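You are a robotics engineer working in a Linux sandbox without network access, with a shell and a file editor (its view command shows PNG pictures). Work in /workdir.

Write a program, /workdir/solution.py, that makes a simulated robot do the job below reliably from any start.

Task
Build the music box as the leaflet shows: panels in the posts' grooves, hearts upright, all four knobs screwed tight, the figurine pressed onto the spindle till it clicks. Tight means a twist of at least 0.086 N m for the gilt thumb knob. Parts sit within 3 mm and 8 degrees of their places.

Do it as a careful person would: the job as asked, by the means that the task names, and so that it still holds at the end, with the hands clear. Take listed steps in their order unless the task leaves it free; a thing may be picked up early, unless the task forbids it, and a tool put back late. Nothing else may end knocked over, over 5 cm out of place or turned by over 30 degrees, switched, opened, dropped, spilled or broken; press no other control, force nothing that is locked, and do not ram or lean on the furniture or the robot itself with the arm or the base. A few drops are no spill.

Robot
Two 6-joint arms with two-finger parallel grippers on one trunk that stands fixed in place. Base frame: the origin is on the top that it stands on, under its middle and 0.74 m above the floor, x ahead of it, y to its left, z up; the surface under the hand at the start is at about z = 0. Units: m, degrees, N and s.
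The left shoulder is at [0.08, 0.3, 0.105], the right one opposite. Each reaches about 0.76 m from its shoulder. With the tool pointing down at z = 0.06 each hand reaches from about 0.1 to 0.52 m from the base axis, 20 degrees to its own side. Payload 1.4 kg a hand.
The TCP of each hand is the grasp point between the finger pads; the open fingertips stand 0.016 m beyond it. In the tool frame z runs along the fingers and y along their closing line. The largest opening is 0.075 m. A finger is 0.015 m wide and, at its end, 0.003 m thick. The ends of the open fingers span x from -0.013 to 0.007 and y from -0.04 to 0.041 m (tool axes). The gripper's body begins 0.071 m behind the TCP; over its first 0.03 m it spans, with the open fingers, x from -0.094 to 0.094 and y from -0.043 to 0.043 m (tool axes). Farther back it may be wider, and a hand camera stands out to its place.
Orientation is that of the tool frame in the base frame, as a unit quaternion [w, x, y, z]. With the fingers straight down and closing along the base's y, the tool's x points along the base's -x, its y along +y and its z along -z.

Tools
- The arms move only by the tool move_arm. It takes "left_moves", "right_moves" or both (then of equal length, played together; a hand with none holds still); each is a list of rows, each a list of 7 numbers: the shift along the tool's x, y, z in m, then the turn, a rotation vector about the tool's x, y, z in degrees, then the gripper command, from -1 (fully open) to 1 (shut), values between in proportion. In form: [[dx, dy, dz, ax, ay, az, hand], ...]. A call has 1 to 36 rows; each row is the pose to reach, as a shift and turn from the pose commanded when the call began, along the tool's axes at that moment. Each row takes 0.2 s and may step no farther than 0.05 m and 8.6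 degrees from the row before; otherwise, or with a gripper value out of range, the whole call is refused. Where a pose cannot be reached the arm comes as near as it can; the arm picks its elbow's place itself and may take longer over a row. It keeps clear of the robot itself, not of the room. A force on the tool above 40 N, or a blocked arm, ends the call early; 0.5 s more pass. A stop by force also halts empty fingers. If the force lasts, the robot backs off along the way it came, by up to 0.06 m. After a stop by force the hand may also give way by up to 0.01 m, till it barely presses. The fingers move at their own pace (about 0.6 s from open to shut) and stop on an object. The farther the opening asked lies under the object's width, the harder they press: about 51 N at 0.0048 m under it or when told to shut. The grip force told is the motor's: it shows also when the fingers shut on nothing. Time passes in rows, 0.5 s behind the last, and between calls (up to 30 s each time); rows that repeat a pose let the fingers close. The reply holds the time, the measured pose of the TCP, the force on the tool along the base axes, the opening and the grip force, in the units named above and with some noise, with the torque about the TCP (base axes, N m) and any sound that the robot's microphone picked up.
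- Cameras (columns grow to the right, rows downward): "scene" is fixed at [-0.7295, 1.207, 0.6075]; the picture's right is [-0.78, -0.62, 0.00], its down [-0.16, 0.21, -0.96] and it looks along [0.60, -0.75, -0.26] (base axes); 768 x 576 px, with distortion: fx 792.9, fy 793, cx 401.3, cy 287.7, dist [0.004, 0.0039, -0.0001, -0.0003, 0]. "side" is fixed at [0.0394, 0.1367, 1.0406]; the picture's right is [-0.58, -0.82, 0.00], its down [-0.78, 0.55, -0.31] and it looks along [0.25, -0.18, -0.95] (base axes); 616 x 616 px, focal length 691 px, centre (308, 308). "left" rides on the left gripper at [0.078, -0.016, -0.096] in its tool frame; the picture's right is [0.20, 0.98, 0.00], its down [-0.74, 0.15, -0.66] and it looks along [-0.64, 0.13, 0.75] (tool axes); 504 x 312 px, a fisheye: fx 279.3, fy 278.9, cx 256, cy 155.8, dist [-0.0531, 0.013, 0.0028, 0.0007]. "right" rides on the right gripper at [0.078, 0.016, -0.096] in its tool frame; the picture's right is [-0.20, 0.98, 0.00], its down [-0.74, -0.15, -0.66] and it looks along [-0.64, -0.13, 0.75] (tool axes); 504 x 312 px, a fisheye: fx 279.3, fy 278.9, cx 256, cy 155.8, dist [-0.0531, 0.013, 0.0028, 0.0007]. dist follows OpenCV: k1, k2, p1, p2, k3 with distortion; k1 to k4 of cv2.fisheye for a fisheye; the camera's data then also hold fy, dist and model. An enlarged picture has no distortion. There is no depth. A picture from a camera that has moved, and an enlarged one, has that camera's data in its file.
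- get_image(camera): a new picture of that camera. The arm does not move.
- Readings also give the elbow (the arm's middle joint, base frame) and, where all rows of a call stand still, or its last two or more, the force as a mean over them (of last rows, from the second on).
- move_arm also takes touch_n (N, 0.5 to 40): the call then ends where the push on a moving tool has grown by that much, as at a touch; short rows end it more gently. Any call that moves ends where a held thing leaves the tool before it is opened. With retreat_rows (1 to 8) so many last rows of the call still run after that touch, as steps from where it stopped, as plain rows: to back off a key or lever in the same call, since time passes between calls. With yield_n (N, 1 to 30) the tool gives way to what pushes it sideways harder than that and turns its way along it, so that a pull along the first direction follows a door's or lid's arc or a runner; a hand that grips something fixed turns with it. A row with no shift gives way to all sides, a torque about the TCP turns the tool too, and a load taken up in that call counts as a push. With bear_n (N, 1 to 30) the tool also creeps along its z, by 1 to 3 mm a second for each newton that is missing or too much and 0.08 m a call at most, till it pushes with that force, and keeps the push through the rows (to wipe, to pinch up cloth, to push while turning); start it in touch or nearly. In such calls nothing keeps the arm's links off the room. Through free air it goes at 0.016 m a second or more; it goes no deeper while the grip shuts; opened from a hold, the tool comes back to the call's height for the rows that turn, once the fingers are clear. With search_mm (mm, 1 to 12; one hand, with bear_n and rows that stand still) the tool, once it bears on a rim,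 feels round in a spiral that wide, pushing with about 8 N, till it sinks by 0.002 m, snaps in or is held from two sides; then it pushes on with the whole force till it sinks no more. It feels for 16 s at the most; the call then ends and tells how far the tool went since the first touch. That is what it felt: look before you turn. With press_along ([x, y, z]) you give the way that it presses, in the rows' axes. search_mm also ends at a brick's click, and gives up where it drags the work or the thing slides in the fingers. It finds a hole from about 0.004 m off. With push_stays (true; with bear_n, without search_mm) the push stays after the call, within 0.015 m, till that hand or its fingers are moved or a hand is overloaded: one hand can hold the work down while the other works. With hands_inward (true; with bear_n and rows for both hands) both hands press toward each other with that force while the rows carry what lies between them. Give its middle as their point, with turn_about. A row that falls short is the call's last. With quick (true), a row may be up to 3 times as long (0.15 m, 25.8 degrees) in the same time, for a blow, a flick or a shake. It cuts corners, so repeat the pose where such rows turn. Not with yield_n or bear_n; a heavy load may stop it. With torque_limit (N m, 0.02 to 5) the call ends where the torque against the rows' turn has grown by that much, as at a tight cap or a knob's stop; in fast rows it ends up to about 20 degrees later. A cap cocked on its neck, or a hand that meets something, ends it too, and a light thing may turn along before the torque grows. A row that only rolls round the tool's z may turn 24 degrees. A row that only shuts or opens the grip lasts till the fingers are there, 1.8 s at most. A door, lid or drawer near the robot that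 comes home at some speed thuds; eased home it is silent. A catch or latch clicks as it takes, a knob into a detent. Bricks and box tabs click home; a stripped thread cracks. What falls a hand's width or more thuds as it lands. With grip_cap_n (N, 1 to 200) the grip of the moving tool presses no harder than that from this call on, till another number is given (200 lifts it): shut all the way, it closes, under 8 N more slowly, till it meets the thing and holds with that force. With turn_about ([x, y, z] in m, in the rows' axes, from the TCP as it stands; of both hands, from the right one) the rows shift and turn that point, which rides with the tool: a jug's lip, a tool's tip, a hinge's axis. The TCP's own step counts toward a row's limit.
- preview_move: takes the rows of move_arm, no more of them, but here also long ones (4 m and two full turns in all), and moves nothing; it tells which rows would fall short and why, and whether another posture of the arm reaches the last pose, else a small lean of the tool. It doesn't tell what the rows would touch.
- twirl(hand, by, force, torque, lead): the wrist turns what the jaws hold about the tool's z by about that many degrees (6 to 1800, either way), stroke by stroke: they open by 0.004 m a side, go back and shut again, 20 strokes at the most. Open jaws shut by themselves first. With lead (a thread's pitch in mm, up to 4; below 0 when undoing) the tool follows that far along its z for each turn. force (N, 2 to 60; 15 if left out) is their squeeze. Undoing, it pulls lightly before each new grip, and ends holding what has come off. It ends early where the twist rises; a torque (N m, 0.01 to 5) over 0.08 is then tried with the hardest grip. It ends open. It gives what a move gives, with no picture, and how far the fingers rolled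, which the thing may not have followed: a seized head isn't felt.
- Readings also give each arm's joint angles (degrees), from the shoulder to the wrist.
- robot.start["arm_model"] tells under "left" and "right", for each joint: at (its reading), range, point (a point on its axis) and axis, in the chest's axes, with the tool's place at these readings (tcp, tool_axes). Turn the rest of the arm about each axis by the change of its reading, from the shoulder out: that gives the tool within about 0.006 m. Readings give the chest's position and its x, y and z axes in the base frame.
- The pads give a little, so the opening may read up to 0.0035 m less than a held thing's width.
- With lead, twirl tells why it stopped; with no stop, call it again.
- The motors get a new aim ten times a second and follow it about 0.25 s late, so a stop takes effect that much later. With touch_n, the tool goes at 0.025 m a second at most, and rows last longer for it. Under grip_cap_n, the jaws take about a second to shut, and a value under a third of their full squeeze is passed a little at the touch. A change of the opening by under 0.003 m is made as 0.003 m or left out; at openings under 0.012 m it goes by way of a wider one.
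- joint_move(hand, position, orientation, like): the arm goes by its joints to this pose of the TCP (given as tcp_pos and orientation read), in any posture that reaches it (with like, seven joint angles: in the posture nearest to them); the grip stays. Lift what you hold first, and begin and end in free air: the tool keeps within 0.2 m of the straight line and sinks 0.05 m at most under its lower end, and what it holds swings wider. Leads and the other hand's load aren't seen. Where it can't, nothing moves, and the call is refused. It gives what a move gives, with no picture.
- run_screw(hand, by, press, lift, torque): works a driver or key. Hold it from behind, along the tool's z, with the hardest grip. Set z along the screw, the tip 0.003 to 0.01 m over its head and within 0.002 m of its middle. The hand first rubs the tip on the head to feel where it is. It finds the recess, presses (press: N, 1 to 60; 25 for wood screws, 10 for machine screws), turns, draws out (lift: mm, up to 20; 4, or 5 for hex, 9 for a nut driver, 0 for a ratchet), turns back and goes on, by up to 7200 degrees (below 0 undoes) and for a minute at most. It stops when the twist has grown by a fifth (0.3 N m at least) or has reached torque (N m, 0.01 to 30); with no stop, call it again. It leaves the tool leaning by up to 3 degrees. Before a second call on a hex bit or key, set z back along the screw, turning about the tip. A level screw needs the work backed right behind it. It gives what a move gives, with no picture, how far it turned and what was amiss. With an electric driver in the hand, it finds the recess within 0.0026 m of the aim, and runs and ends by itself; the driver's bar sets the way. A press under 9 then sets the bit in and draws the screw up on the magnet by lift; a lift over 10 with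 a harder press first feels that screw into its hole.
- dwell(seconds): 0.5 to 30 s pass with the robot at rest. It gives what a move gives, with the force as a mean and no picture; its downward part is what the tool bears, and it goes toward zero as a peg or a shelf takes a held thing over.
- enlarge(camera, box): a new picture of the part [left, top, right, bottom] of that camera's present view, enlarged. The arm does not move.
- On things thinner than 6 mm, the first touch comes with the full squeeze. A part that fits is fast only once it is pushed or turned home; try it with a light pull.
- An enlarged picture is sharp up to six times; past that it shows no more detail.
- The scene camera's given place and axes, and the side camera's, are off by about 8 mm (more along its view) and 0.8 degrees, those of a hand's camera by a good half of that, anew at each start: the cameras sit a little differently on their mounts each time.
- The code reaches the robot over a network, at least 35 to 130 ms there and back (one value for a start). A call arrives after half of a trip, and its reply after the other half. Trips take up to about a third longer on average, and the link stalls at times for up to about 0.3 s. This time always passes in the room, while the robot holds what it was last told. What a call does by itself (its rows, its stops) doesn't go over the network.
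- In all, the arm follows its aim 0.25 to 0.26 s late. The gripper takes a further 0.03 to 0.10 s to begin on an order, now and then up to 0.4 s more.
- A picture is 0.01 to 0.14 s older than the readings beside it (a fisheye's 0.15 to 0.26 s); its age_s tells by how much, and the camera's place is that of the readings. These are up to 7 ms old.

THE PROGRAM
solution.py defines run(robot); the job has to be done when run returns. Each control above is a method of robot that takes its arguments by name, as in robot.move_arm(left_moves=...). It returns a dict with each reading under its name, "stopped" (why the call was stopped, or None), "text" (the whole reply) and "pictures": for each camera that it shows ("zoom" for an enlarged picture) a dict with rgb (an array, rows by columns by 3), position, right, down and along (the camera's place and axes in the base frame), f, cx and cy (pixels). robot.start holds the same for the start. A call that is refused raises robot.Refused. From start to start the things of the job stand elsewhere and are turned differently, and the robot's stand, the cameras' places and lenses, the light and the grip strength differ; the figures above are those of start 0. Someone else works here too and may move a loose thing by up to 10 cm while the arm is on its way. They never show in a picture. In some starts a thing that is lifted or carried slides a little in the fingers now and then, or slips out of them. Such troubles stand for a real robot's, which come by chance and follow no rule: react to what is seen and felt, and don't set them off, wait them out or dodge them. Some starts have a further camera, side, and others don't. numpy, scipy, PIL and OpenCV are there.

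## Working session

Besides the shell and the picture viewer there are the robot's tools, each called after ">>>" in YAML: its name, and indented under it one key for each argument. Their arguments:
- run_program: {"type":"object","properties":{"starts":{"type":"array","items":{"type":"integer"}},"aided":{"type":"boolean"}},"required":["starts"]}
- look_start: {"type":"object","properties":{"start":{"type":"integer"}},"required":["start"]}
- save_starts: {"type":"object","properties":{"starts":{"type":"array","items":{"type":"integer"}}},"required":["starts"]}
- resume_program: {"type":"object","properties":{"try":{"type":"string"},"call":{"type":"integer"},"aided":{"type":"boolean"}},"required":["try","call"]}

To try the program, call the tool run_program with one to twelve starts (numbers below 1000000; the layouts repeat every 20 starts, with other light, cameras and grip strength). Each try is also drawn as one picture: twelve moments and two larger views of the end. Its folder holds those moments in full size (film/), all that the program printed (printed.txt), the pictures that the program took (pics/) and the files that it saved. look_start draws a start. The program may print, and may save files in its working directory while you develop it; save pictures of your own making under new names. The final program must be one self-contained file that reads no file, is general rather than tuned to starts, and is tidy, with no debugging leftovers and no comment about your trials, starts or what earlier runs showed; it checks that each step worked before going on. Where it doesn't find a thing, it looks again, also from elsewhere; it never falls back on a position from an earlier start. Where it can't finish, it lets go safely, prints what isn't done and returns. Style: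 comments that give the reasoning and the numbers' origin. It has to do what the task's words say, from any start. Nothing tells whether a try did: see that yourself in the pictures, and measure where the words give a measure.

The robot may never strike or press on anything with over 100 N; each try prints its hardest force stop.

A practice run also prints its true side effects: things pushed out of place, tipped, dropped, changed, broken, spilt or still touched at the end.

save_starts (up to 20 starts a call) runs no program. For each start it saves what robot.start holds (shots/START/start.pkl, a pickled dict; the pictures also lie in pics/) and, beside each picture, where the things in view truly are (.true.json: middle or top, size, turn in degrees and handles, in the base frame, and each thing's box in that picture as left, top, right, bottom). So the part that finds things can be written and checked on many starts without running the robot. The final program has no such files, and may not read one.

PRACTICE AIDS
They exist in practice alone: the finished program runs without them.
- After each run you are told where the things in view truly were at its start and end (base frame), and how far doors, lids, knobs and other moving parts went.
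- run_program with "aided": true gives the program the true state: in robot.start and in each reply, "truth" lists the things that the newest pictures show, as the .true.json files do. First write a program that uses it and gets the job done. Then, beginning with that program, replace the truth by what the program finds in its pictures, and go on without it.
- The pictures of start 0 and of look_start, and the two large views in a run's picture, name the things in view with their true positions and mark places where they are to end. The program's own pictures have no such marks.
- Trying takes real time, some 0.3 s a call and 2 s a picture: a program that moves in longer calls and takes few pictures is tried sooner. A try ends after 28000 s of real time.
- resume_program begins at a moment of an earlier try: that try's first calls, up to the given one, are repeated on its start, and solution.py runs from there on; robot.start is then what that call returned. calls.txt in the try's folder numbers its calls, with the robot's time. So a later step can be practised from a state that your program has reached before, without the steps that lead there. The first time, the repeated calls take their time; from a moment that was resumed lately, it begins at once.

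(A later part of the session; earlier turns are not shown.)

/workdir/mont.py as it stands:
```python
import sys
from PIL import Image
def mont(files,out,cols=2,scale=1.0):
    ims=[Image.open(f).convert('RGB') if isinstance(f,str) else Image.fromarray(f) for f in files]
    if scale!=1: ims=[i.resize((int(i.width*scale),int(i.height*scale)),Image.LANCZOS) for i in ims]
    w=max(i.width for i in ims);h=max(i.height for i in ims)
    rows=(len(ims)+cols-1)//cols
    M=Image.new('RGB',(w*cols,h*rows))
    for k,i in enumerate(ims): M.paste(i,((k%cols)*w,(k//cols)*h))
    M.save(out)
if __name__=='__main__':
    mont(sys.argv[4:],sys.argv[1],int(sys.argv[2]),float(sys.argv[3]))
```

View /workdir/v/a.png

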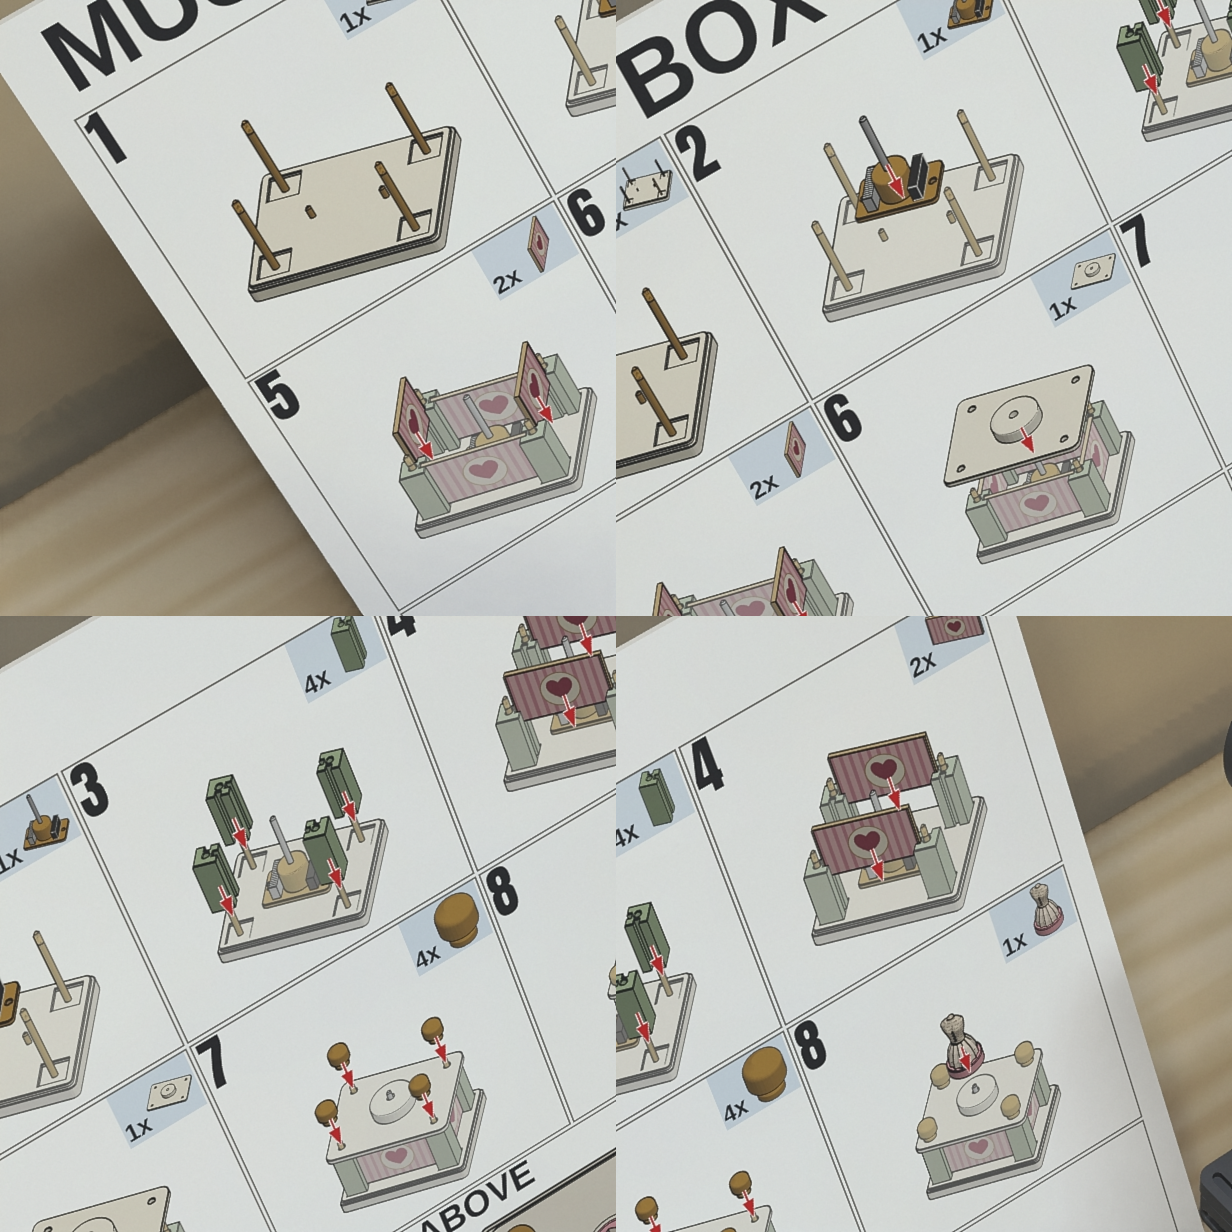

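View /workdir/v/b.png

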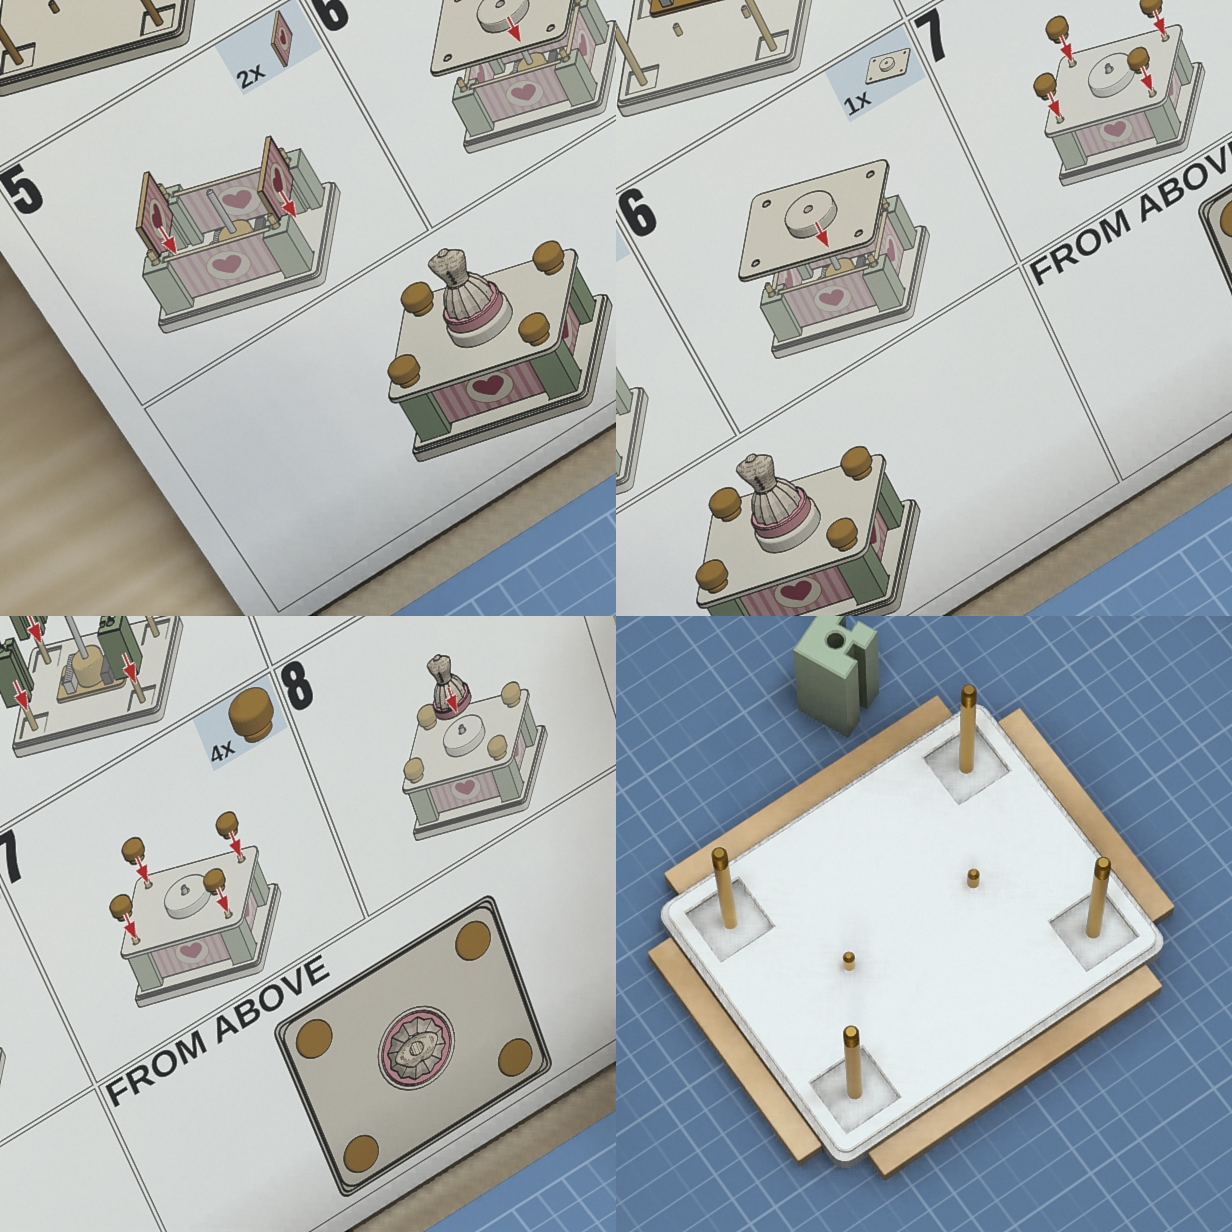

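View /workdir/v/c.png

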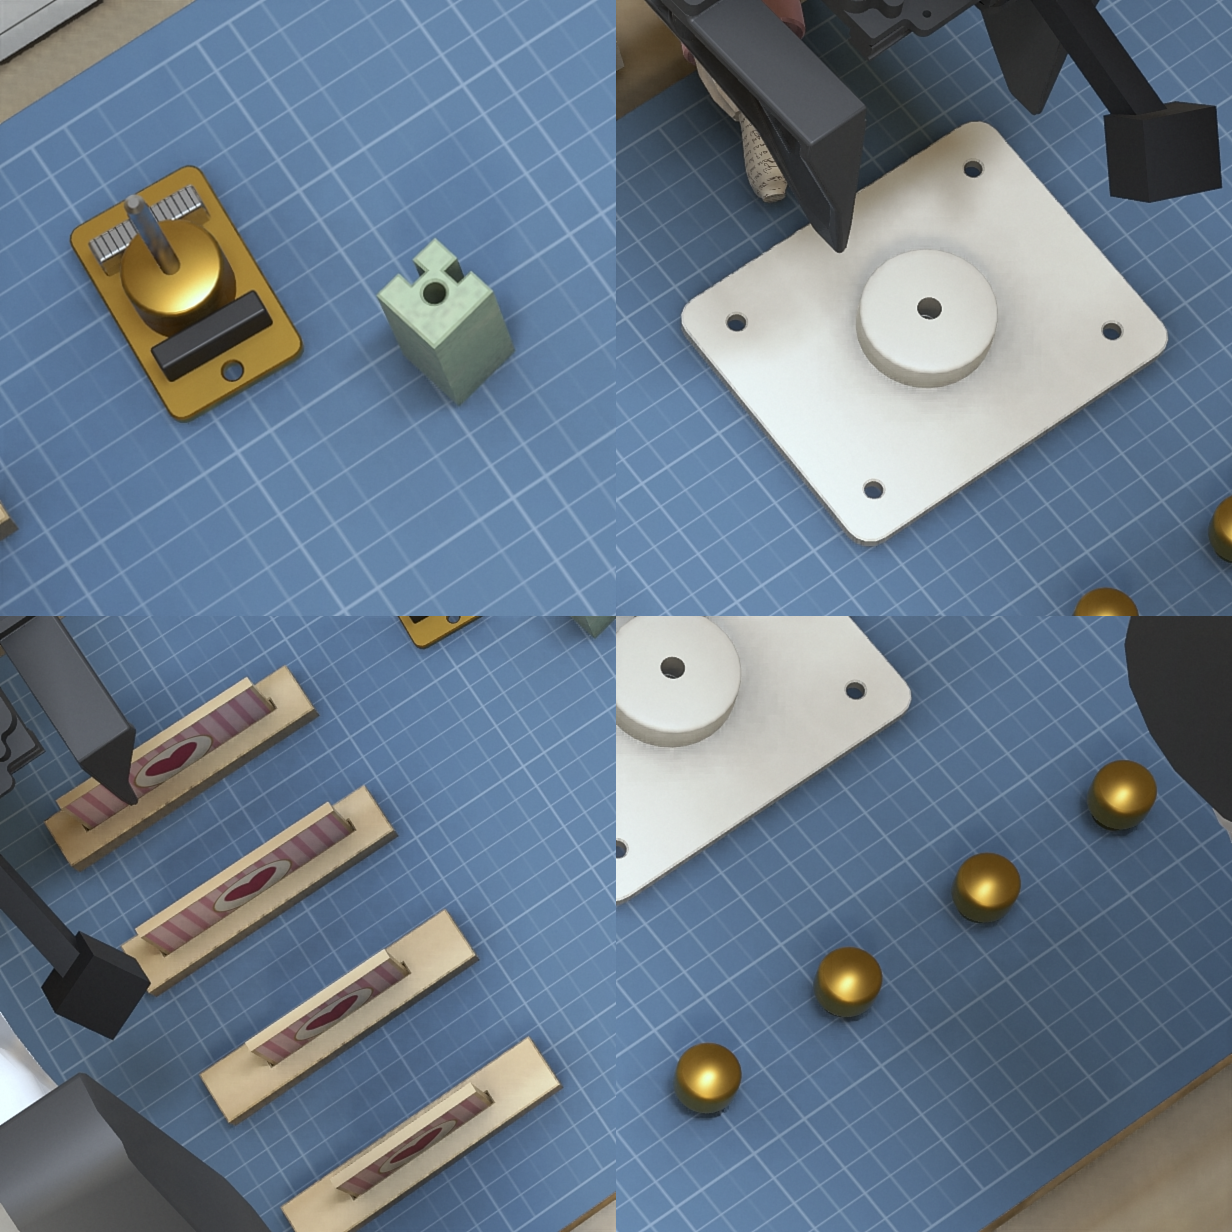

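View /workdir/v/d.png

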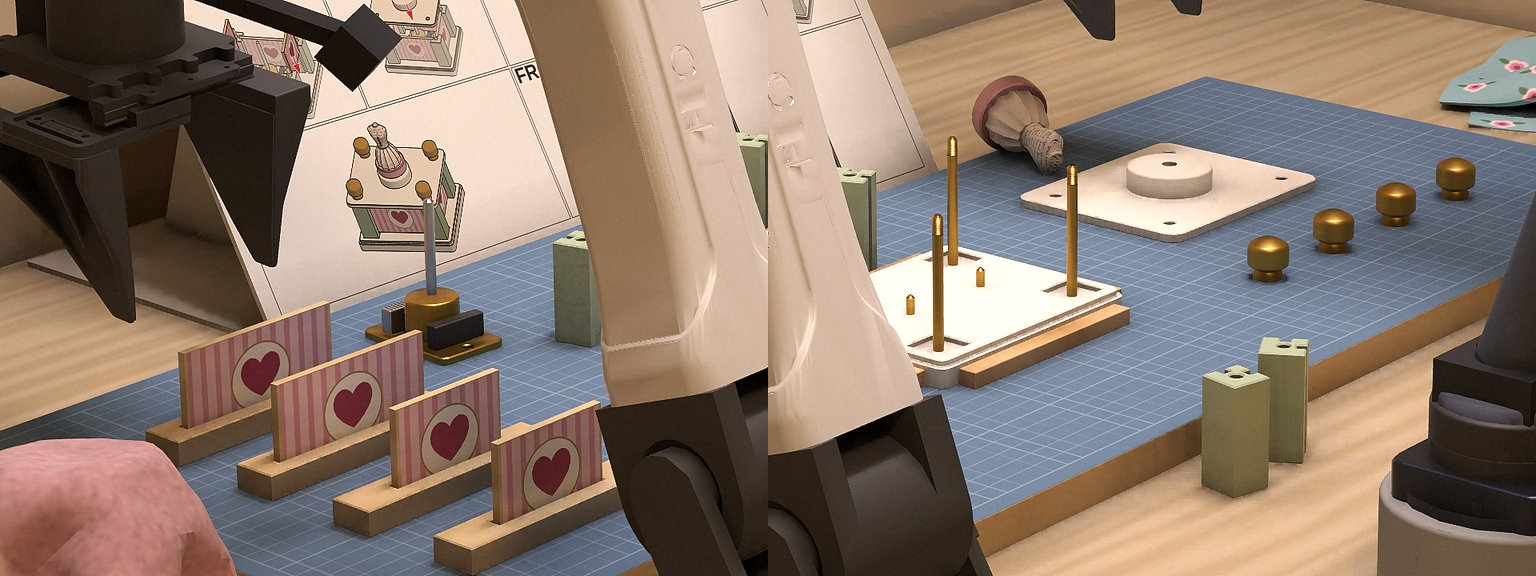

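```bash
cd /workdir; cat > lay.py <<'EOF'
import json,glob,pickle
for s in range(20):
    d={}
    for f in sorted(glob.glob(f'shots/{s}/pics/*.true.json')):
        for t in json.load(open(f))['things']:
            d[(t['name'],tuple(t.get('centre',[])))]=t
    st=pickle.load(open(f'shots/{s}/start.pkl','rb'))
    print('== start',s,list(st['pictures']),[ (k,[round(float(x),3) for x in st['pictures'][k]['position']]) for k in ('scene','side') if k in st['pictures']], st['left_tcp_pos'],st['right_tcp_pos'],st['chest position'])
    for (n,c),t in sorted(d.items()):
        if 'knob' in n and t.get('tilt')==0 or 'panel' in n and t.get('tilt')==0: print(n[:5],c,t.get('yaw'),end='; ')
        else: print('\n  ',n,c,t.get('size'),t.get('yaw'),t.get('tilt'),end='; ')
    print()
EOF
python3 lay.py | cut -c1-400
```

```text
== start 0 ['scene', 'right', 'left', 'side'] [('scene', [-0.73, 1.207, 0.608]), ('side', [0.039, 0.137, 1.041])] [0.3946, 0.2933, 0.1174] [0.3985, -0.2931, 0.1212] [-0.0, 0.0001, 0.1051]
gilt  (0.27, -0.385, 0.028) -90.0; gilt  (0.27, -0.33, 0.028) -90.0; gilt  (0.27, -0.275, 0.028) -90.0; gilt  (0.27, -0.22, 0.028) -90.0; 
   grooved corner post (0.152, -0.03, 0.025) [0.02, 0.02, 0.05] -102.0 0; 
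   grooved corner post (0.158, -0.073, 0.025) [0.02, 0.02, 0.05] -150.0 0; 
   grooved corner post (0.384, 0.07, 0.043) [0.02, 0.02, 0.05] -78.0 0; 
   grooved corner post (0.429, -0.099, 0.043) [0.02, 0.02, 0.05] -157.0 0; long  (0.36, 0.24, 0.041) -90.0; long  (0.42, 0.24, 0.041) -90.0; 
   music box deck (0.385, -0.295, 0.027) [0.126, 0.102, 0.017] -90.0 0; 
   musical movement (0.437, 0.118, 0.054) [0.06, 0.038, 0.071] 177.0 0; 
   pink baby t-shirt (0.268, 0.476, 0.034) None None None; short (0.24, 0.24, 0.041) -90.0; short (0.3, 0.24, 0.041) -90.0; 
   turntable figurine (0.476, -0.295, 0.034) [0.04, 0.04, 0.063] 154.0 100; 
== start 1 ['scene', 'right', 'left', 'side'] [('scene', [-0.133, 0.774, 0.58]), ('side', [-0.102, -0.153, 1.071])] [0.395, 0.293, 0.1165] [0.3983, -0.2936, 0.1219] [0.0, -0.0002, 0.1051]
gilt  (0.27, -0.285, 0.028) -90.0; gilt  (0.27, -0.23, 0.028) -90.0; gilt  (0.27, -0.175, 0.028) -90.0; gilt  (0.27, -0.12, 0.028) -90.0; 
   grooved corner post (0.193, 0.003, 0.043) [0.02, 0.02, 0.05] 171.0 0; 
   grooved corner post (0.197, 0.039, 0.043) [0.02, 0.02, 0.05] -90.0 0; 
   grooved corner post (0.456, 0.174, 0.043) [0.02, 0.02, 0.05] -148.0 0; 
   grooved corner post (0.49, 0.007, 0.043) [0.02, 0.02, 0.05] 72.0 0; long  (0.36, 0.34, 0.041) -90.0; long  (0.42, 0.34, 0.041) -90.0; 
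   music box deck (0.42, -0.322, 0.027) [0.126, 0.102, 0.017] -24.0 0; 
   musical movement (0.332, -0.09, 0.054) [0.06, 0.038, 0.071] -167.0 0; 
   rose-print napkin (0.29, -0.523, 0.018) None None None; short (0.24, 0.34, 0.041) -90.0; short (0.3, 0.34, 0.041) -90.0; 
   turntable figurine (0.302, -0.34, 0.034) [0.04, 0.04, 0.063] 11.0 100; 
== start 2 ['scene', 'right', 'left', 'side'] [('scene', [0.25, 0.792, 0.33]), ('side', [0.018, 0.076, 1.058])] [0.3984, 0.2939, 0.1041] [0.3988, -0.2936, 0.1208] [-0.0001, 0.0, 0.1051]
gilt  (0.22, -0.385, 0.028) -90.0; gilt  (0.22, -0.33, 0.028) -90.0; gilt  (0.22, -0.275, 0.028) -90.0; gilt  (0.22, -0.22, 0.028) -90.0; 
   grooved corner post (0.143, -0.062, 0.043) [0.02, 0.02, 0.05] -148.0 0; 
   grooved corner post (0.152, 0.058, 0.043) [0.02, 0.02, 0.05] -113.0 0; 
   grooved corner post (0.268, 0.05, 0.043) [0.02, 0.02, 0.05] 93.0 0; 
   grooved corner post (0.392, -0.161, 0.043) [0.02, 0.02, 0.05] -91.0 0; long  (0.31, 0.24, 0.041) -90.0; long  (0.37, 0.24, 0.041) -90.0; 
   music box deck (0.335, -0.295, 0.027) [0.126, 0.102, 0.017] -90.0 0; 
   musical movement (0.368, 0.098, 0.054) [0.06, 0.038, 0.071] -108.0 0; 
   pink baby t-shirt (0.218, 0.476, 0.034) None None None; short (0.19, 0.24, 0.041) -90.0; short (0.25, 0.24, 0.041) -90.0; 
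   turntable figurine (0.285, -0.41, 0.034) [0.04, 0.04, 0.063] -46.0 100; 
== start 3 ['scene', 'right', 'left', 'side'] [('scene', [0.2, 0.765, 0.419]), ('side', [0.021, 0.124, 1.054])] [0.3983, 0.2928, 0.1131] [0.3979, -0.2942, 0.1212] [-0.0001, 0.0001, 0.105]
gilt  (0.27, -0.385, 0.028) -90.0; gilt  (0.27, -0.33, 0.028) -90.0; gilt  (0.27, -0.275, 0.028) -90.0; gilt  (0.27, -0.22, 0.028) -90.0; 
   grooved corner post (0.168, 0.116, 0.025) [0.02, 0.02, 0.05] -64.0 0; 
   grooved corner post (0.207, 0.095, 0.043) [0.02, 0.02, 0.05] -178.0 0; 
   grooved corner post (0.438, 0.03, 0.043) [0.02, 0.02, 0.05] -43.0 0; 
   grooved corner post (0.494, -0.182, 0.043) [0.02, 0.02, 0.05] -149.0 0; long  (0.36, 0.24, 0.041) -90.0; long  (0.42, 0.24, 0.041) -90.0; 
   music box deck (0.374, -0.315, 0.027) [0.126, 0.102, 0.017] -176.0 0; 
   musical movement (0.452, -0.054, 0.054) [0.06, 0.038, 0.071] 94.0 0; 
   pink baby t-shirt (0.268, 0.476, 0.034) None None None; short (0.24, 0.24, 0.041) -90.0; short (0.3, 0.24, 0.041) -90.0; 
   turntable figurine (0.363, -0.478, 0.032) [0.04, 0.04, 0.063] -88.0 106; 
== start 4 ['scene', 'right', 'left', 'side'] [('scene', [-0.216, 0.682, 0.529]), ('side', [0.083, -0.003, 1.12])] [0.3981, 0.2937, 0.1108] [0.3987, -0.2933, 0.1207] [-0.0001, 0.0, 0.1049]
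gilt  (0.27, -0.385, 0.028) -90.0; gilt  (0.27, -0.33, 0.028) -90.0; gilt  (0.27, -0.275, 0.028) -90.0; gilt  (0.27, -0.22, 0.028) -90.0; 
   grooved corner post (0.167, -0.021, 0.02) [0.02, 0.02, 0.05] -93.0 63; 
   grooved corner post (0.265, -0.133, 0.043) [0.02, 0.02, 0.05] 21.0 0; 
   grooved corner post (0.35, 0.143, 0.043) [0.02, 0.02, 0.05] -70.0 0; 
   grooved corner post (0.427, -0.061, 0.043) [0.02, 0.02, 0.05] 87.0 0; long  (0.36, 0.24, 0.041) -90.0; long  (0.42, 0.24, 0.041) -90.0; 
   music box deck (0.419, -0.299, 0.027) [0.126, 0.102, 0.017] 171.0 0; 
   musical movement (0.478, 0.1, 0.054) [0.06, 0.038, 0.071] -62.0 0; 
   pink baby t-shirt (0.268, 0.476, 0.034) None None None; short (0.24, 0.24, 0.041) -90.0; short (0.3, 0.24, 0.041) -90.0; 
   turntable figurine (0.475, -0.402, 0.034) [0.04, 0.04, 0.063] 33.0 100; 
== start 5 ['scene', 'right', 'left', 'side'] [('scene', [0.143, 0.735, 0.43]), ('side', [0.093, 0.132, 1.015])] [0.3971, 0.2926, 0.1134] [0.3976, -0.2937, 0.1217] [0.0001, 0.0001, 0.1051]
gilt  (0.27, -0.385, 0.028) -90.0; gilt  (0.27, -0.33, 0.028) -90.0; gilt  (0.27, -0.275, 0.028) -90.0; gilt  (0.27, -0.22, 0.028) -90.0; 
   grooved corner post (0.136, 0.028, 0.01) [0.02, 0.02, 0.05] 84.0 90; 
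   grooved corner post (0.252, -0.099, 0.043) [0.02, 0.02, 0.05] -89.0 0; 
   grooved corner post (0.446, -0.153, 0.043) [0.02, 0.02, 0.05] 152.0 0; 
   grooved corner post (0.494, -0.124, 0.043) [0.02, 0.02, 0.05] 97.0 0; long  (0.36, 0.24, 0.041) -90.0; long  (0.42, 0.24, 0.041) -90.0; 
   music box deck (0.431, -0.298, 0.027) [0.126, 0.102, 0.017] 37.0 0; 
   musical movement (0.464, -0.022, 0.054) [0.06, 0.038, 0.071] -170.0 0; 
   pink baby t-shirt (0.268, 0.476, 0.034) None None None; short (0.24, 0.24, 0.041) -90.0; short (0.3, 0.24, 0.041) -90.0; 
   turntable figurine (0.346, -0.435, 0.034) [0.04, 0.04, 0.063] -21.0 100; 
== start 6 ['scene', 'right', 'left', 'side'] [('scene', [-0.006, 0.91, 0.334]), ('side', [-0.02, -0.02, 1.134])] [0.3971, 0.294, 0.1127] [0.3981, -0.2945, 0.1211] [-0.0001, -0.0002, 0.105]
gilt  (0.27, -0.285, 0.028) -90.0; gilt  (0.27, -0.23, 0.028) -90.0; gilt  (0.27, -0.175, 0.028) -90.0; gilt  (0.27, -0.12, 0.028) -90.0; 
   grooved corner post (0.134, 0.19, 0.01) [0.02, 0.02, 0.05] -82.0 90; 
   grooved corner post (0.2, -0.021, 0.043) [0.02, 0.02, 0.05] -156.0 0; 
   grooved corner post (0.423, 0.033, 0.043) [0.02, 0.02, 0.05] 81.0 0; 
   grooved corner post (0.443, 0.196, 0.043) [0.02, 0.02, 0.05] 5.0 0; long  (0.36, 0.34, 0.041) -90.0; long  (0.42, 0.34, 0.041) -90.0; 
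   music box deck (0.449, -0.345, 0.027) [0.126, 0.102, 0.017] -28.0 0; 
   musical movement (0.379, 0.216, 0.054) [0.06, 0.038, 0.071] 71.0 0; 
   rose-print napkin (0.29, -0.523, 0.018) None None None; short (0.24, 0.34, 0.041) -90.0; short (0.3, 0.34, 0.041) -90.0; 
   turntable figurine (0.319, -0.344, 0.034) [0.04, 0.04, 0.063] 175.0 100; 
== start 7 ['scene', 'right', 'left', 'side'] [('scene', [-0.305, 0.473, 0.551]), ('side', [0.413, -0.343, 1.124])] [0.3972, 0.2934, 0.1131] [0.3978, -0.2948, 0.1215] [-0.0002, -0.0001, 0.105]
gilt  (0.27, -0.485, 0.028) -90.0; gilt  (0.27, -0.43, 0.028) -90.0; gilt  (0.27, -0.375, 0.028) -90.0; gilt  (0.27, -0.32, 0.028) -90.0; 
   grooved corner post (0.22, -0.147, 0.043) [0.02, 0.02, 0.05] -120.0 0; 
   grooved corner post (0.251, -0.057, 0.043) [0.02, 0.02, 0.05] 31.0 0; 
   grooved corner post (0.294, 0.039, 0.043) [0.02, 0.02, 0.05] -100.0 0; 
   grooved corner post (0.473, -0.106, 0.043) [0.02, 0.02, 0.05] 135.0 0; long  (0.36, 0.14, 0.041) -90.0; long  (0.42, 0.14, 0.041) -90.0; 
   music box deck (0.481, -0.476, 0.027) [0.126, 0.102, 0.017] -164.0 0; 
   music box plinth (0.345, -0.17, 0.055) [0.132, 0.108, 0.073] -90.0 0; 
   musical movement (0.488, 0.003, 0.054) [0.06, 0.038, 0.071] -102.0 0; short (0.24, 0.14, 0.041) -90.0; short (0.3, 0.14, 0.041) -90.0; 
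   turntable figurine (0.305, -0.642, 0.013) [0.04, 0.04, 0.063] 88.0 107; 
== start 8 ['scene', 'right', 'left', 'side'] [('scene', [-0.093, 0.732, 0.443]), ('side', [-0.022, 0.043, 1.051])] [0.3961, 0.2935, 0.1132] [0.3995, -0.2927, 0.1216] [-0.0001, -0.0001, 0.105]
gilt  (0.27, -0.385, 0.028) -90.0; gilt  (0.27, -0.33, 0.028) -90.0; gilt  (0.27, -0.275, 0.028) -90.0; gilt  (0.27, -0.22, 0.028) -90.0; 
   grooved corner post (0.187, 0.007, 0.043) [0.02, 0.02, 0.05] -161.0 0; 
   grooved corner post (0.261, -0.113, 0.043) [0.02, 0.02, 0.05] -5.0 0; 
   grooved corner post (0.442, 0.069, 0.043) [0.02, 0.02, 0.05] 176.0 0; 
   grooved corner post (0.494, -0.01, 0.043) [0.02, 0.02, 0.05] 81.0 0; long  (0.36, 0.24, 0.041) -90.0; long  (0.42, 0.24, 0.041) -90.0; 
   music box deck (0.385, -0.295, 0.027) [0.126, 0.102, 0.017] -90.0 0; 
   musical movement (0.347, 0.142, 0.054) [0.06, 0.038, 0.071] -55.0 0; 
   pink baby t-shirt (0.268, 0.476, 0.034) None None None; short (0.24, 0.24, 0.041) -90.0; short (0.3, 0.24, 0.041) -90.0; 
   turntable figurine (0.523, -0.366, 0.022) [0.04, 0.04, 0.063] 53.0 126; 
== start 9 ['scene', 'right', 'left', 'side'] [('scene', [-1.134, 1.491, 0.68]), ('side', [0.058, 0.12, 1.057])] [0.3985, 0.2931, 0.1129] [0.3976, -0.2942, 0.1215] [-0.0002, 0.0001, 0.1049]
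gilt  (0.27, -0.385, 0.028) -90.0; gilt  (0.27, -0.33, 0.028) -90.0; gilt  (0.27, -0.275, 0.028) -90.0; gilt  (0.27, -0.22, 0.028) -90.0; 
   grooved corner post (0.145, 0.043, 0.025) [0.02, 0.02, 0.05] -5.0 0; 
   grooved corner post (0.167, -0.114, 0.025) [0.02, 0.02, 0.05] -14.0 0; 
   grooved corner post (0.297, 0.032, 0.043) [0.02, 0.02, 0.05] 97.0 0; 
   grooved corner post (0.409, -0.162, 0.043) [0.02, 0.02, 0.05] 84.0 0; long  (0.36, 0.24, 0.041) -90.0; long  (0.42, 0.24, 0.041) -90.0; 
   music box deck (0.427, -0.294, 0.027) [0.126, 0.102, 0.017] 22.0 0; 
   musical movement (0.399, 0.12, 0.054) [0.06, 0.038, 0.071] -117.0 0; 
   pink baby t-shirt (0.268, 0.476, 0.034) None None None; short (0.24, 0.24, 0.041) -90.0; short (0.3, 0.24, 0.041) -90.0; 
   turntable figurine (0.299, -0.467, 0.034) [0.04, 0.04, 0.063] 24.0 100; 
== start 10 ['scene', 'right', 'left', 'side'] [('scene', [0.071, 0.055, 1.109]), ('side', [0.437, -0.367, 1.46])] [0.3983, 0.2942, 0.1156] [0.3987, -0.293, 0.1213] [-0.0002, 0.0, 0.105]
gilt  (0.27, -0.385, 0.028) -90.0; gilt  (0.27, -0.33, 0.028) -90.0; gilt  (0.27, -0.275, 0.028) -90.0; gilt  (0.27, -0.22, 0.028) -90.0; 
   grooved corner post (0.144, -0.155, 0.01) [0.02, 0.02, 0.05] -56.0 90; 
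   grooved corner post (0.211, -0.096, 0.043) [0.02, 0.02, 0.05] -18.0 0; 
   grooved corner post (0.407, 0.148, 0.043) [0.02, 0.02, 0.05] 65.0 0; 
   grooved corner post (0.466, 0.124, 0.043) [0.02, 0.02, 0.05] 148.0 0; long  (0.36, 0.24, 0.041) -90.0; long  (0.42, 0.24, 0.041) -90.0; 
   music box deck (0.368, -0.319, 0.027) [0.126, 0.102, 0.017] -3.0 0; 
   musical movement (0.322, 0.15, 0.054) [0.06, 0.038, 0.071] 8.0 0; 
   pink baby t-shirt (0.268, 0.476, 0.034) None None None; short (0.24, 0.24, 0.041) -90.0; short (0.3, 0.24, 0.041) -90.0; 
   turntable figurine (0.412, -0.555, 0.013) [0.04, 0.04, 0.063] 93.0 107; 
== start 11 ['scene', 'right', 'left', 'side'] [('scene', [0.047, -0.018, 1.078]), ('side', [0.517, 0.666, 1.126])] [0.3973, 0.2934, 0.1129] [0.3989, -0.2946, 0.1217] [0.0001, 0.0001, 0.1048]
gilt  (0.22, -0.385, 0.028) -90.0; gilt  (0.22, -0.33, 0.028) -90.0; gilt  (0.22, -0.275, 0.028) -90.0; gilt  (0.22, -0.22, 0.028) -90.0; 
   grooved corner post (0.172, -0.144, 0.043) [0.02, 0.02, 0.05] -68.0 0; 
   grooved corner post (0.214, -0.098, 0.043) [0.02, 0.02, 0.05] 18.0 0; 
   grooved corner post (0.405, -0.101, 0.043) [0.02, 0.02, 0.05] -90.0 0; 
   grooved corner post (0.443, 0.004, 0.043) [0.02, 0.02, 0.05] -44.0 0; long  (0.31, 0.24, 0.041) -90.0; long  (0.37, 0.24, 0.041) -90.0; 
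   music box deck (0.35, -0.314, 0.027) [0.126, 0.102, 0.017] 88.0 0; 
   music box plinth (0.295, -0.07, 0.055) [0.132, 0.108, 0.073] -90.0 0; 
   musical movement (0.352, 0.129, 0.054) [0.06, 0.038, 0.071] 18.0 0; short (0.19, 0.24, 0.041) -90.0; short (0.25, 0.24, 0.041) -90.0; 
   turntable figurine (0.317, -0.454, 0.034) [0.04, 0.04, 0.063] -151.0 100; 
== start 12 ['scene', 'right', 'left', 'side'] [('scene', [0.165, 0.849, 0.416]), ('side', [0.102, -0.002, 1.067])] [0.398, 0.2932, 0.1136] [0.3983, -0.2932, 0.122] [0.0002, -0.0, 0.105]
gilt  (0.27, -0.285, 0.028) -90.0; gilt  (0.27, -0.23, 0.028) -90.0; gilt  (0.27, -0.175, 0.028) -90.0; gilt  (0.27, -0.12, 0.028) -90.0; 
   grooved corner post (0.239, -0.01, 0.043) [0.02, 0.02, 0.05] -67.0 0; 
   grooved corner post (0.264, 0.039, 0.043) [0.02, 0.02, 0.05] -178.0 0; 
   grooved corner post (0.31, 0.135, 0.043) [0.02, 0.02, 0.05] -59.0 0; 
   grooved corner post (0.482, -0.026, 0.043) [0.02, 0.02, 0.05] 45.0 0; long  (0.36, 0.34, 0.041) -90.0; long  (0.42, 0.34, 0.041) -90.0; 
   music box deck (0.364, -0.219, 0.027) [0.126, 0.102, 0.017] 176.0 0; 
   musical movement (0.466, 0.079, 0.054) [0.06, 0.038, 0.071] 45.0 0; 
   rose-print napkin (0.29, -0.523, 0.018) None None None; short (0.24, 0.34, 0.041) -90.0; short (0.3, 0.34, 0.041) -90.0; 
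   turntable figurine (0.293, -0.334, 0.034) [0.04, 0.04, 0.063] 75.0 100; 
== start 13 ['scene', 'right', 'left', 'side'] [('scene', [0.222, 0.785, 0.516]), ('side', [0.034, -0.084, 1.152])] [0.3971, 0.2939, 0.1126] [0.399, -0.2935, 0.1216] [0.0002, 0.0001, 0.1049]
gilt  (0.27, -0.435, 0.028) -90.0; gilt  (0.27, -0.38, 0.028) -90.0; gilt  (0.27, -0.325, 0.028) -90.0; gilt  (0.27, -0.27, 0.028) -90.0; 
   grooved corner post (0.162, 0.048, 0.025) [0.02, 0.02, 0.05] -44.0 0; 
   grooved corner post (0.239, -0.194, 0.043) [0.02, 0.02, 0.05] 147.0 0; 
   grooved corner post (0.321, 0.002, 0.043) [0.02, 0.02, 0.05] 41.0 0; 
   grooved corner post (0.485, -0.163, 0.043) [0.02, 0.02, 0.05] 148.0 0; long  (0.36, 0.19, 0.041) -90.0; long  (0.42, 0.19, 0.041) -90.0; 
   music box deck (0.442, -0.442, 0.027) [0.126, 0.102, 0.017] 40.0 0; 
   musical movement (0.355, 0.097, 0.054) [0.06, 0.038, 0.071] 12.0 0; 
   pink baby t-shirt (0.268, 0.426, 0.034) None None None; short (0.24, 0.19, 0.041) -90.0; short (0.3, 0.19, 0.041) -90.0; 
   turntable figurine (0.296, -0.525, 0.034) [0.04, 0.04, 0.063] 170.0 100; 
== start 14 ['scene', 'right', 'left', 'side'] [('scene', [0.105, 0.798, 0.346]), ('side', [0.027, -0.006, 1.124])] [0.3985, 0.293, 0.1095] [0.3986, -0.2934, 0.1211] [-0.0003, -0.0001, 0.1052]
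gilt  (0.27, -0.435, 0.028) -90.0; gilt  (0.27, -0.38, 0.028) -90.0; gilt  (0.27, -0.325, 0.028) -90.0; gilt  (0.27, -0.27, 0.028) -90.0; 
   grooved corner post (0.151, 0.068, 0.025) [0.02, 0.02, 0.05] 87.0 0; 
   grooved corner post (0.209, -0.124, 0.043) [0.02, 0.02, 0.05] -86.0 0; 
   grooved corner post (0.292, 0.03, 0.043) [0.02, 0.02, 0.05] 93.0 0; 
   grooved corner post (0.45, -0.001, 0.043) [0.02, 0.02, 0.05] -129.0 0; long  (0.36, 0.19, 0.041) -90.0; long  (0.42, 0.19, 0.041) -90.0; 
   music box deck (0.385, -0.345, 0.027) [0.126, 0.102, 0.017] -90.0 0; 
   musical movement (0.378, 0.001, 0.054) [0.06, 0.038, 0.071] 93.0 0; 
   pink baby t-shirt (0.268, 0.426, 0.034) None None None; short (0.24, 0.19, 0.041) -90.0; short (0.3, 0.19, 0.041) -90.0; 
   turntable figurine (0.445, -0.52, 0.034) [0.04, 0.04, 0.063] -140.0 100; 
== start 15 ['scene', 'right', 'left', 'side'] [('scene', [-0.047, -0.108, 1.086]), ('side', [0.48, -0.398, 1.42])] [0.3989, 0.2936, 0.1133] [0.398, -0.294, 0.1213] [-0.0, -0.0, 0.1051]
gilt  (0.22, -0.485, 0.028) -90.0; gilt  (0.22, -0.43, 0.028) -90.0; gilt  (0.22, -0.375, 0.028) -90.0; gilt  (0.22, -0.32, 0.028) -90.0; 
   grooved corner post (0.177, -0.08, 0.043) [0.02, 0.02, 0.05] 31.0 0; 
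   grooved corner post (0.229, -0.015, 0.043) [0.02, 0.02, 0.05] -178.0 0; 
   grooved corner post (0.375, -0.211, 0.043) [0.02, 0.02, 0.05] -34.0 0; 
   grooved corner post (0.441, -0.163, 0.043) [0.02, 0.02, 0.05] 147.0 0; long  (0.31, 0.14, 0.041) -90.0; long  (0.37, 0.14, 0.041) -90.0; 
   music box deck (0.376, -0.391, 0.027) [0.126, 0.102, 0.017] 95.0 0; 
   music box plinth (0.295, -0.17, 0.055) [0.132, 0.108, 0.073] -90.0 0; 
   musical movement (0.428, 0.023, 0.054) [0.06, 0.038, 0.071] -84.0 0; short (0.19, 0.14, 0.041) -90.0; short (0.25, 0.14, 0.041) -90.0; 
   turntable figurine (0.385, -0.495, 0.034) [0.04, 0.04, 0.063] 138.0 100; 
== start 16 ['scene', 'right', 'left', 'side'] [('scene', [-0.258, 0.626, 0.488]), ('side', [-0.124, 0.017, 1.002])] [0.3982, 0.2927, 0.1126] [0.3987, -0.2938, 0.1214] [0.0001, 0.0001, 0.105]
gilt  (0.27, -0.335, 0.028) -90.0; gilt  (0.27, -0.28, 0.028) -90.0; gilt  (0.27, -0.225, 0.028) -90.0; gilt  (0.27, -0.17, 0.028) -90.0; 
   grooved corner post (0.153, 0.156, 0.01) [0.02, 0.02, 0.05] -84.0 90; 
   grooved corner post (0.263, -0.075, 0.043) [0.02, 0.02, 0.05] 44.0 0; 
   grooved corner post (0.338, 0.185, 0.043) [0.02, 0.02, 0.05] 5.0 0; 
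   grooved corner post (0.478, -0.025, 0.043) [0.02, 0.02, 0.05] -158.0 0; long  (0.36, 0.29, 0.041) -90.0; long  (0.42, 0.29, 0.041) -90.0; 
   music box deck (0.431, -0.273, 0.027) [0.126, 0.102, 0.017] 8.0 0; 
   musical movement (0.388, 0.171, 0.054) [0.06, 0.038, 0.071] -93.0 0; 
   pink baby t-shirt (0.268, 0.526, 0.034) None None None; short (0.24, 0.29, 0.041) -90.0; short (0.3, 0.29, 0.041) -90.0; 
   turntable figurine (0.287, -0.382, 0.034) [0.04, 0.04, 0.063] 15.0 100; 
== start 17 ['scene', 'right', 'left', 'side'] [('scene', [-0.651, 1.814, 0.723]), ('side', [-0.022, 0.152, 1.068])] [0.3979, 0.2939, 0.1126] [0.3987, -0.294, 0.1217] [-0.0001, 0.0001, 0.1051]
gilt  (0.22, -0.435, 0.028) -90.0; gilt  (0.22, -0.38, 0.028) -90.0; gilt  (0.22, -0.325, 0.028) -90.0; gilt  (0.22, -0.27, 0.028) -90.0; 
   grooved corner post (0.085, -0.157, 0.01) [0.02, 0.02, 0.05] -85.0 90; 
   grooved corner post (0.186, -0.091, 0.043) [0.02, 0.02, 0.05] 91.0 0; 
   grooved corner post (0.34, -0.025, 0.043) [0.02, 0.02, 0.05] 5.0 0; 
   grooved corner post (0.432, 0.002, 0.043) [0.02, 0.02, 0.05] -97.0 0; long  (0.31, 0.19, 0.041) -90.0; long  (0.37, 0.19, 0.041) -90.0; 
   music box deck (0.386, -0.38, 0.027) [0.126, 0.102, 0.017] 60.0 0; 
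   music box plinth (0.295, -0.12, 0.055) [0.132, 0.108, 0.073] -90.0 0; 
   musical movement (0.386, -0.232, 0.054) [0.06, 0.038, 0.071] 141.0 0; short (0.19, 0.19, 0.041) -90.0; short (0.25, 0.19, 0.041) -90.0; 
   turntable figurine (0.259, -0.548, 0.026) [0.04, 0.04, 0.063] -130.0 118; 
== start 18 ['scene', 'right', 'left', 'side'] [('scene', [-0.049, -0.151, 1.048]), ('side', [0.249, 0.412, 1.375])] [0.3982, 0.2937, 0.1053] [0.3991, -0.2938, 0.1217] [0.0, 0.0, 0.105]
gilt  (0.27, -0.285, 0.028) -90.0; gilt  (0.27, -0.23, 0.028) -90.0; gilt  (0.27, -0.175, 0.028) -90.0; gilt  (0.27, -0.12, 0.028) -90.0; 
   grooved corner post (0.169, -0.035, 0.025) [0.02, 0.02, 0.05] 70.0 0; 
   grooved corner post (0.223, -0.059, 0.043) [0.02, 0.02, 0.05] -101.0 0; 
   grooved corner post (0.454, 0.079, 0.043) [0.02, 0.02, 0.05] -115.0 0; 
   grooved corner post (0.459, 0.124, 0.043) [0.02, 0.02, 0.05] -100.0 0; long  (0.36, 0.34, 0.041) -90.0; long  (0.42, 0.34, 0.041) -90.0; 
   music box deck (0.415, -0.254, 0.027) [0.126, 0.102, 0.017] 18.0 0; 
   musical movement (0.315, 0.196, 0.054) [0.06, 0.038, 0.071] -157.0 0; 
   rose-print napkin (0.29, -0.523, 0.018) None None None; short (0.24, 0.34, 0.041) -90.0; short (0.3, 0.34, 0.041) -90.0; 
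   turntable figurine (0.342, -0.416, 0.013) [0.04, 0.04, 0.063] -103.0 107; 
== start 19 ['scene', 'right', 'left', 'side'] [('scene', [-0.46, 0.619, 0.541]), ('side', [-0.101, -0.219, 1.048])] [0.3981, 0.2931, 0.1125] [0.3987, -0.2935, 0.1214] [-0.0002, -0.0, 0.1051]

   blue project board (0.295, 0.03, 0.015) [0.84, 0.32, 0.03] -90.0 0; gilt  (0.22, -0.285, 0.028) -90.0; gilt  (0.22, -0.23, 0.028) -90.0; gilt  (0.22, -0.175, 0.028) -90.0; gilt  (0.22, -0.12, 0.028) -90.0; 
   grooved corner post (0.107, 0.068, 0.025) [0.02, 0.02, 0.05] -129.0 0; 
   grooved corner post (0.144, -0.043, 0.043) [0.02, 0.02, 0.05] 108.0 0; 
   grooved corner post (0.264, -0.079, 0.043) [0.02, 0.02, 0.05] 152.0 0; 
   grooved corner post (0.402, 0.026, 0.043) [0.02, 0.02, 0.05] 153.0 0; long  (0.31, 0.34, 0.041) -90.0; long  (0.37, 0.34, 0.041) -90.0; 
   music box deck (0.335, -0.195, 0.027) [0.126, 0.102, 0.017] -90.0 0; 
   musical movement (0.429, 0.125, 0.054) [0.06, 0.038, 0.071] 163.0 0; short (0.19, 0.34, 0.041) -90.0; short (0.25, 0.34, 0.041) -90.0; 
   turntable figurine (0.424, -0.291, 0.034) [0.04, 0.04, 0.063] 4.0 100; 
```

```bash
cd /workdir; python3 mont.py v/a.png 4 0.75 $(for s in 0 1 2 3 4 5 6 7 8 9 10 11; do echo shots/$s/pics/000_side.png; done); python3 mont.py v/b.png 4 0.62 $(for s in 0 1 2 3 4 5 6 7 8 9 10 11 12 13 14 15 16 17 18 19; do echo shots/$s/pics/000_scene.png; done)
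```

```text
(no output)
```

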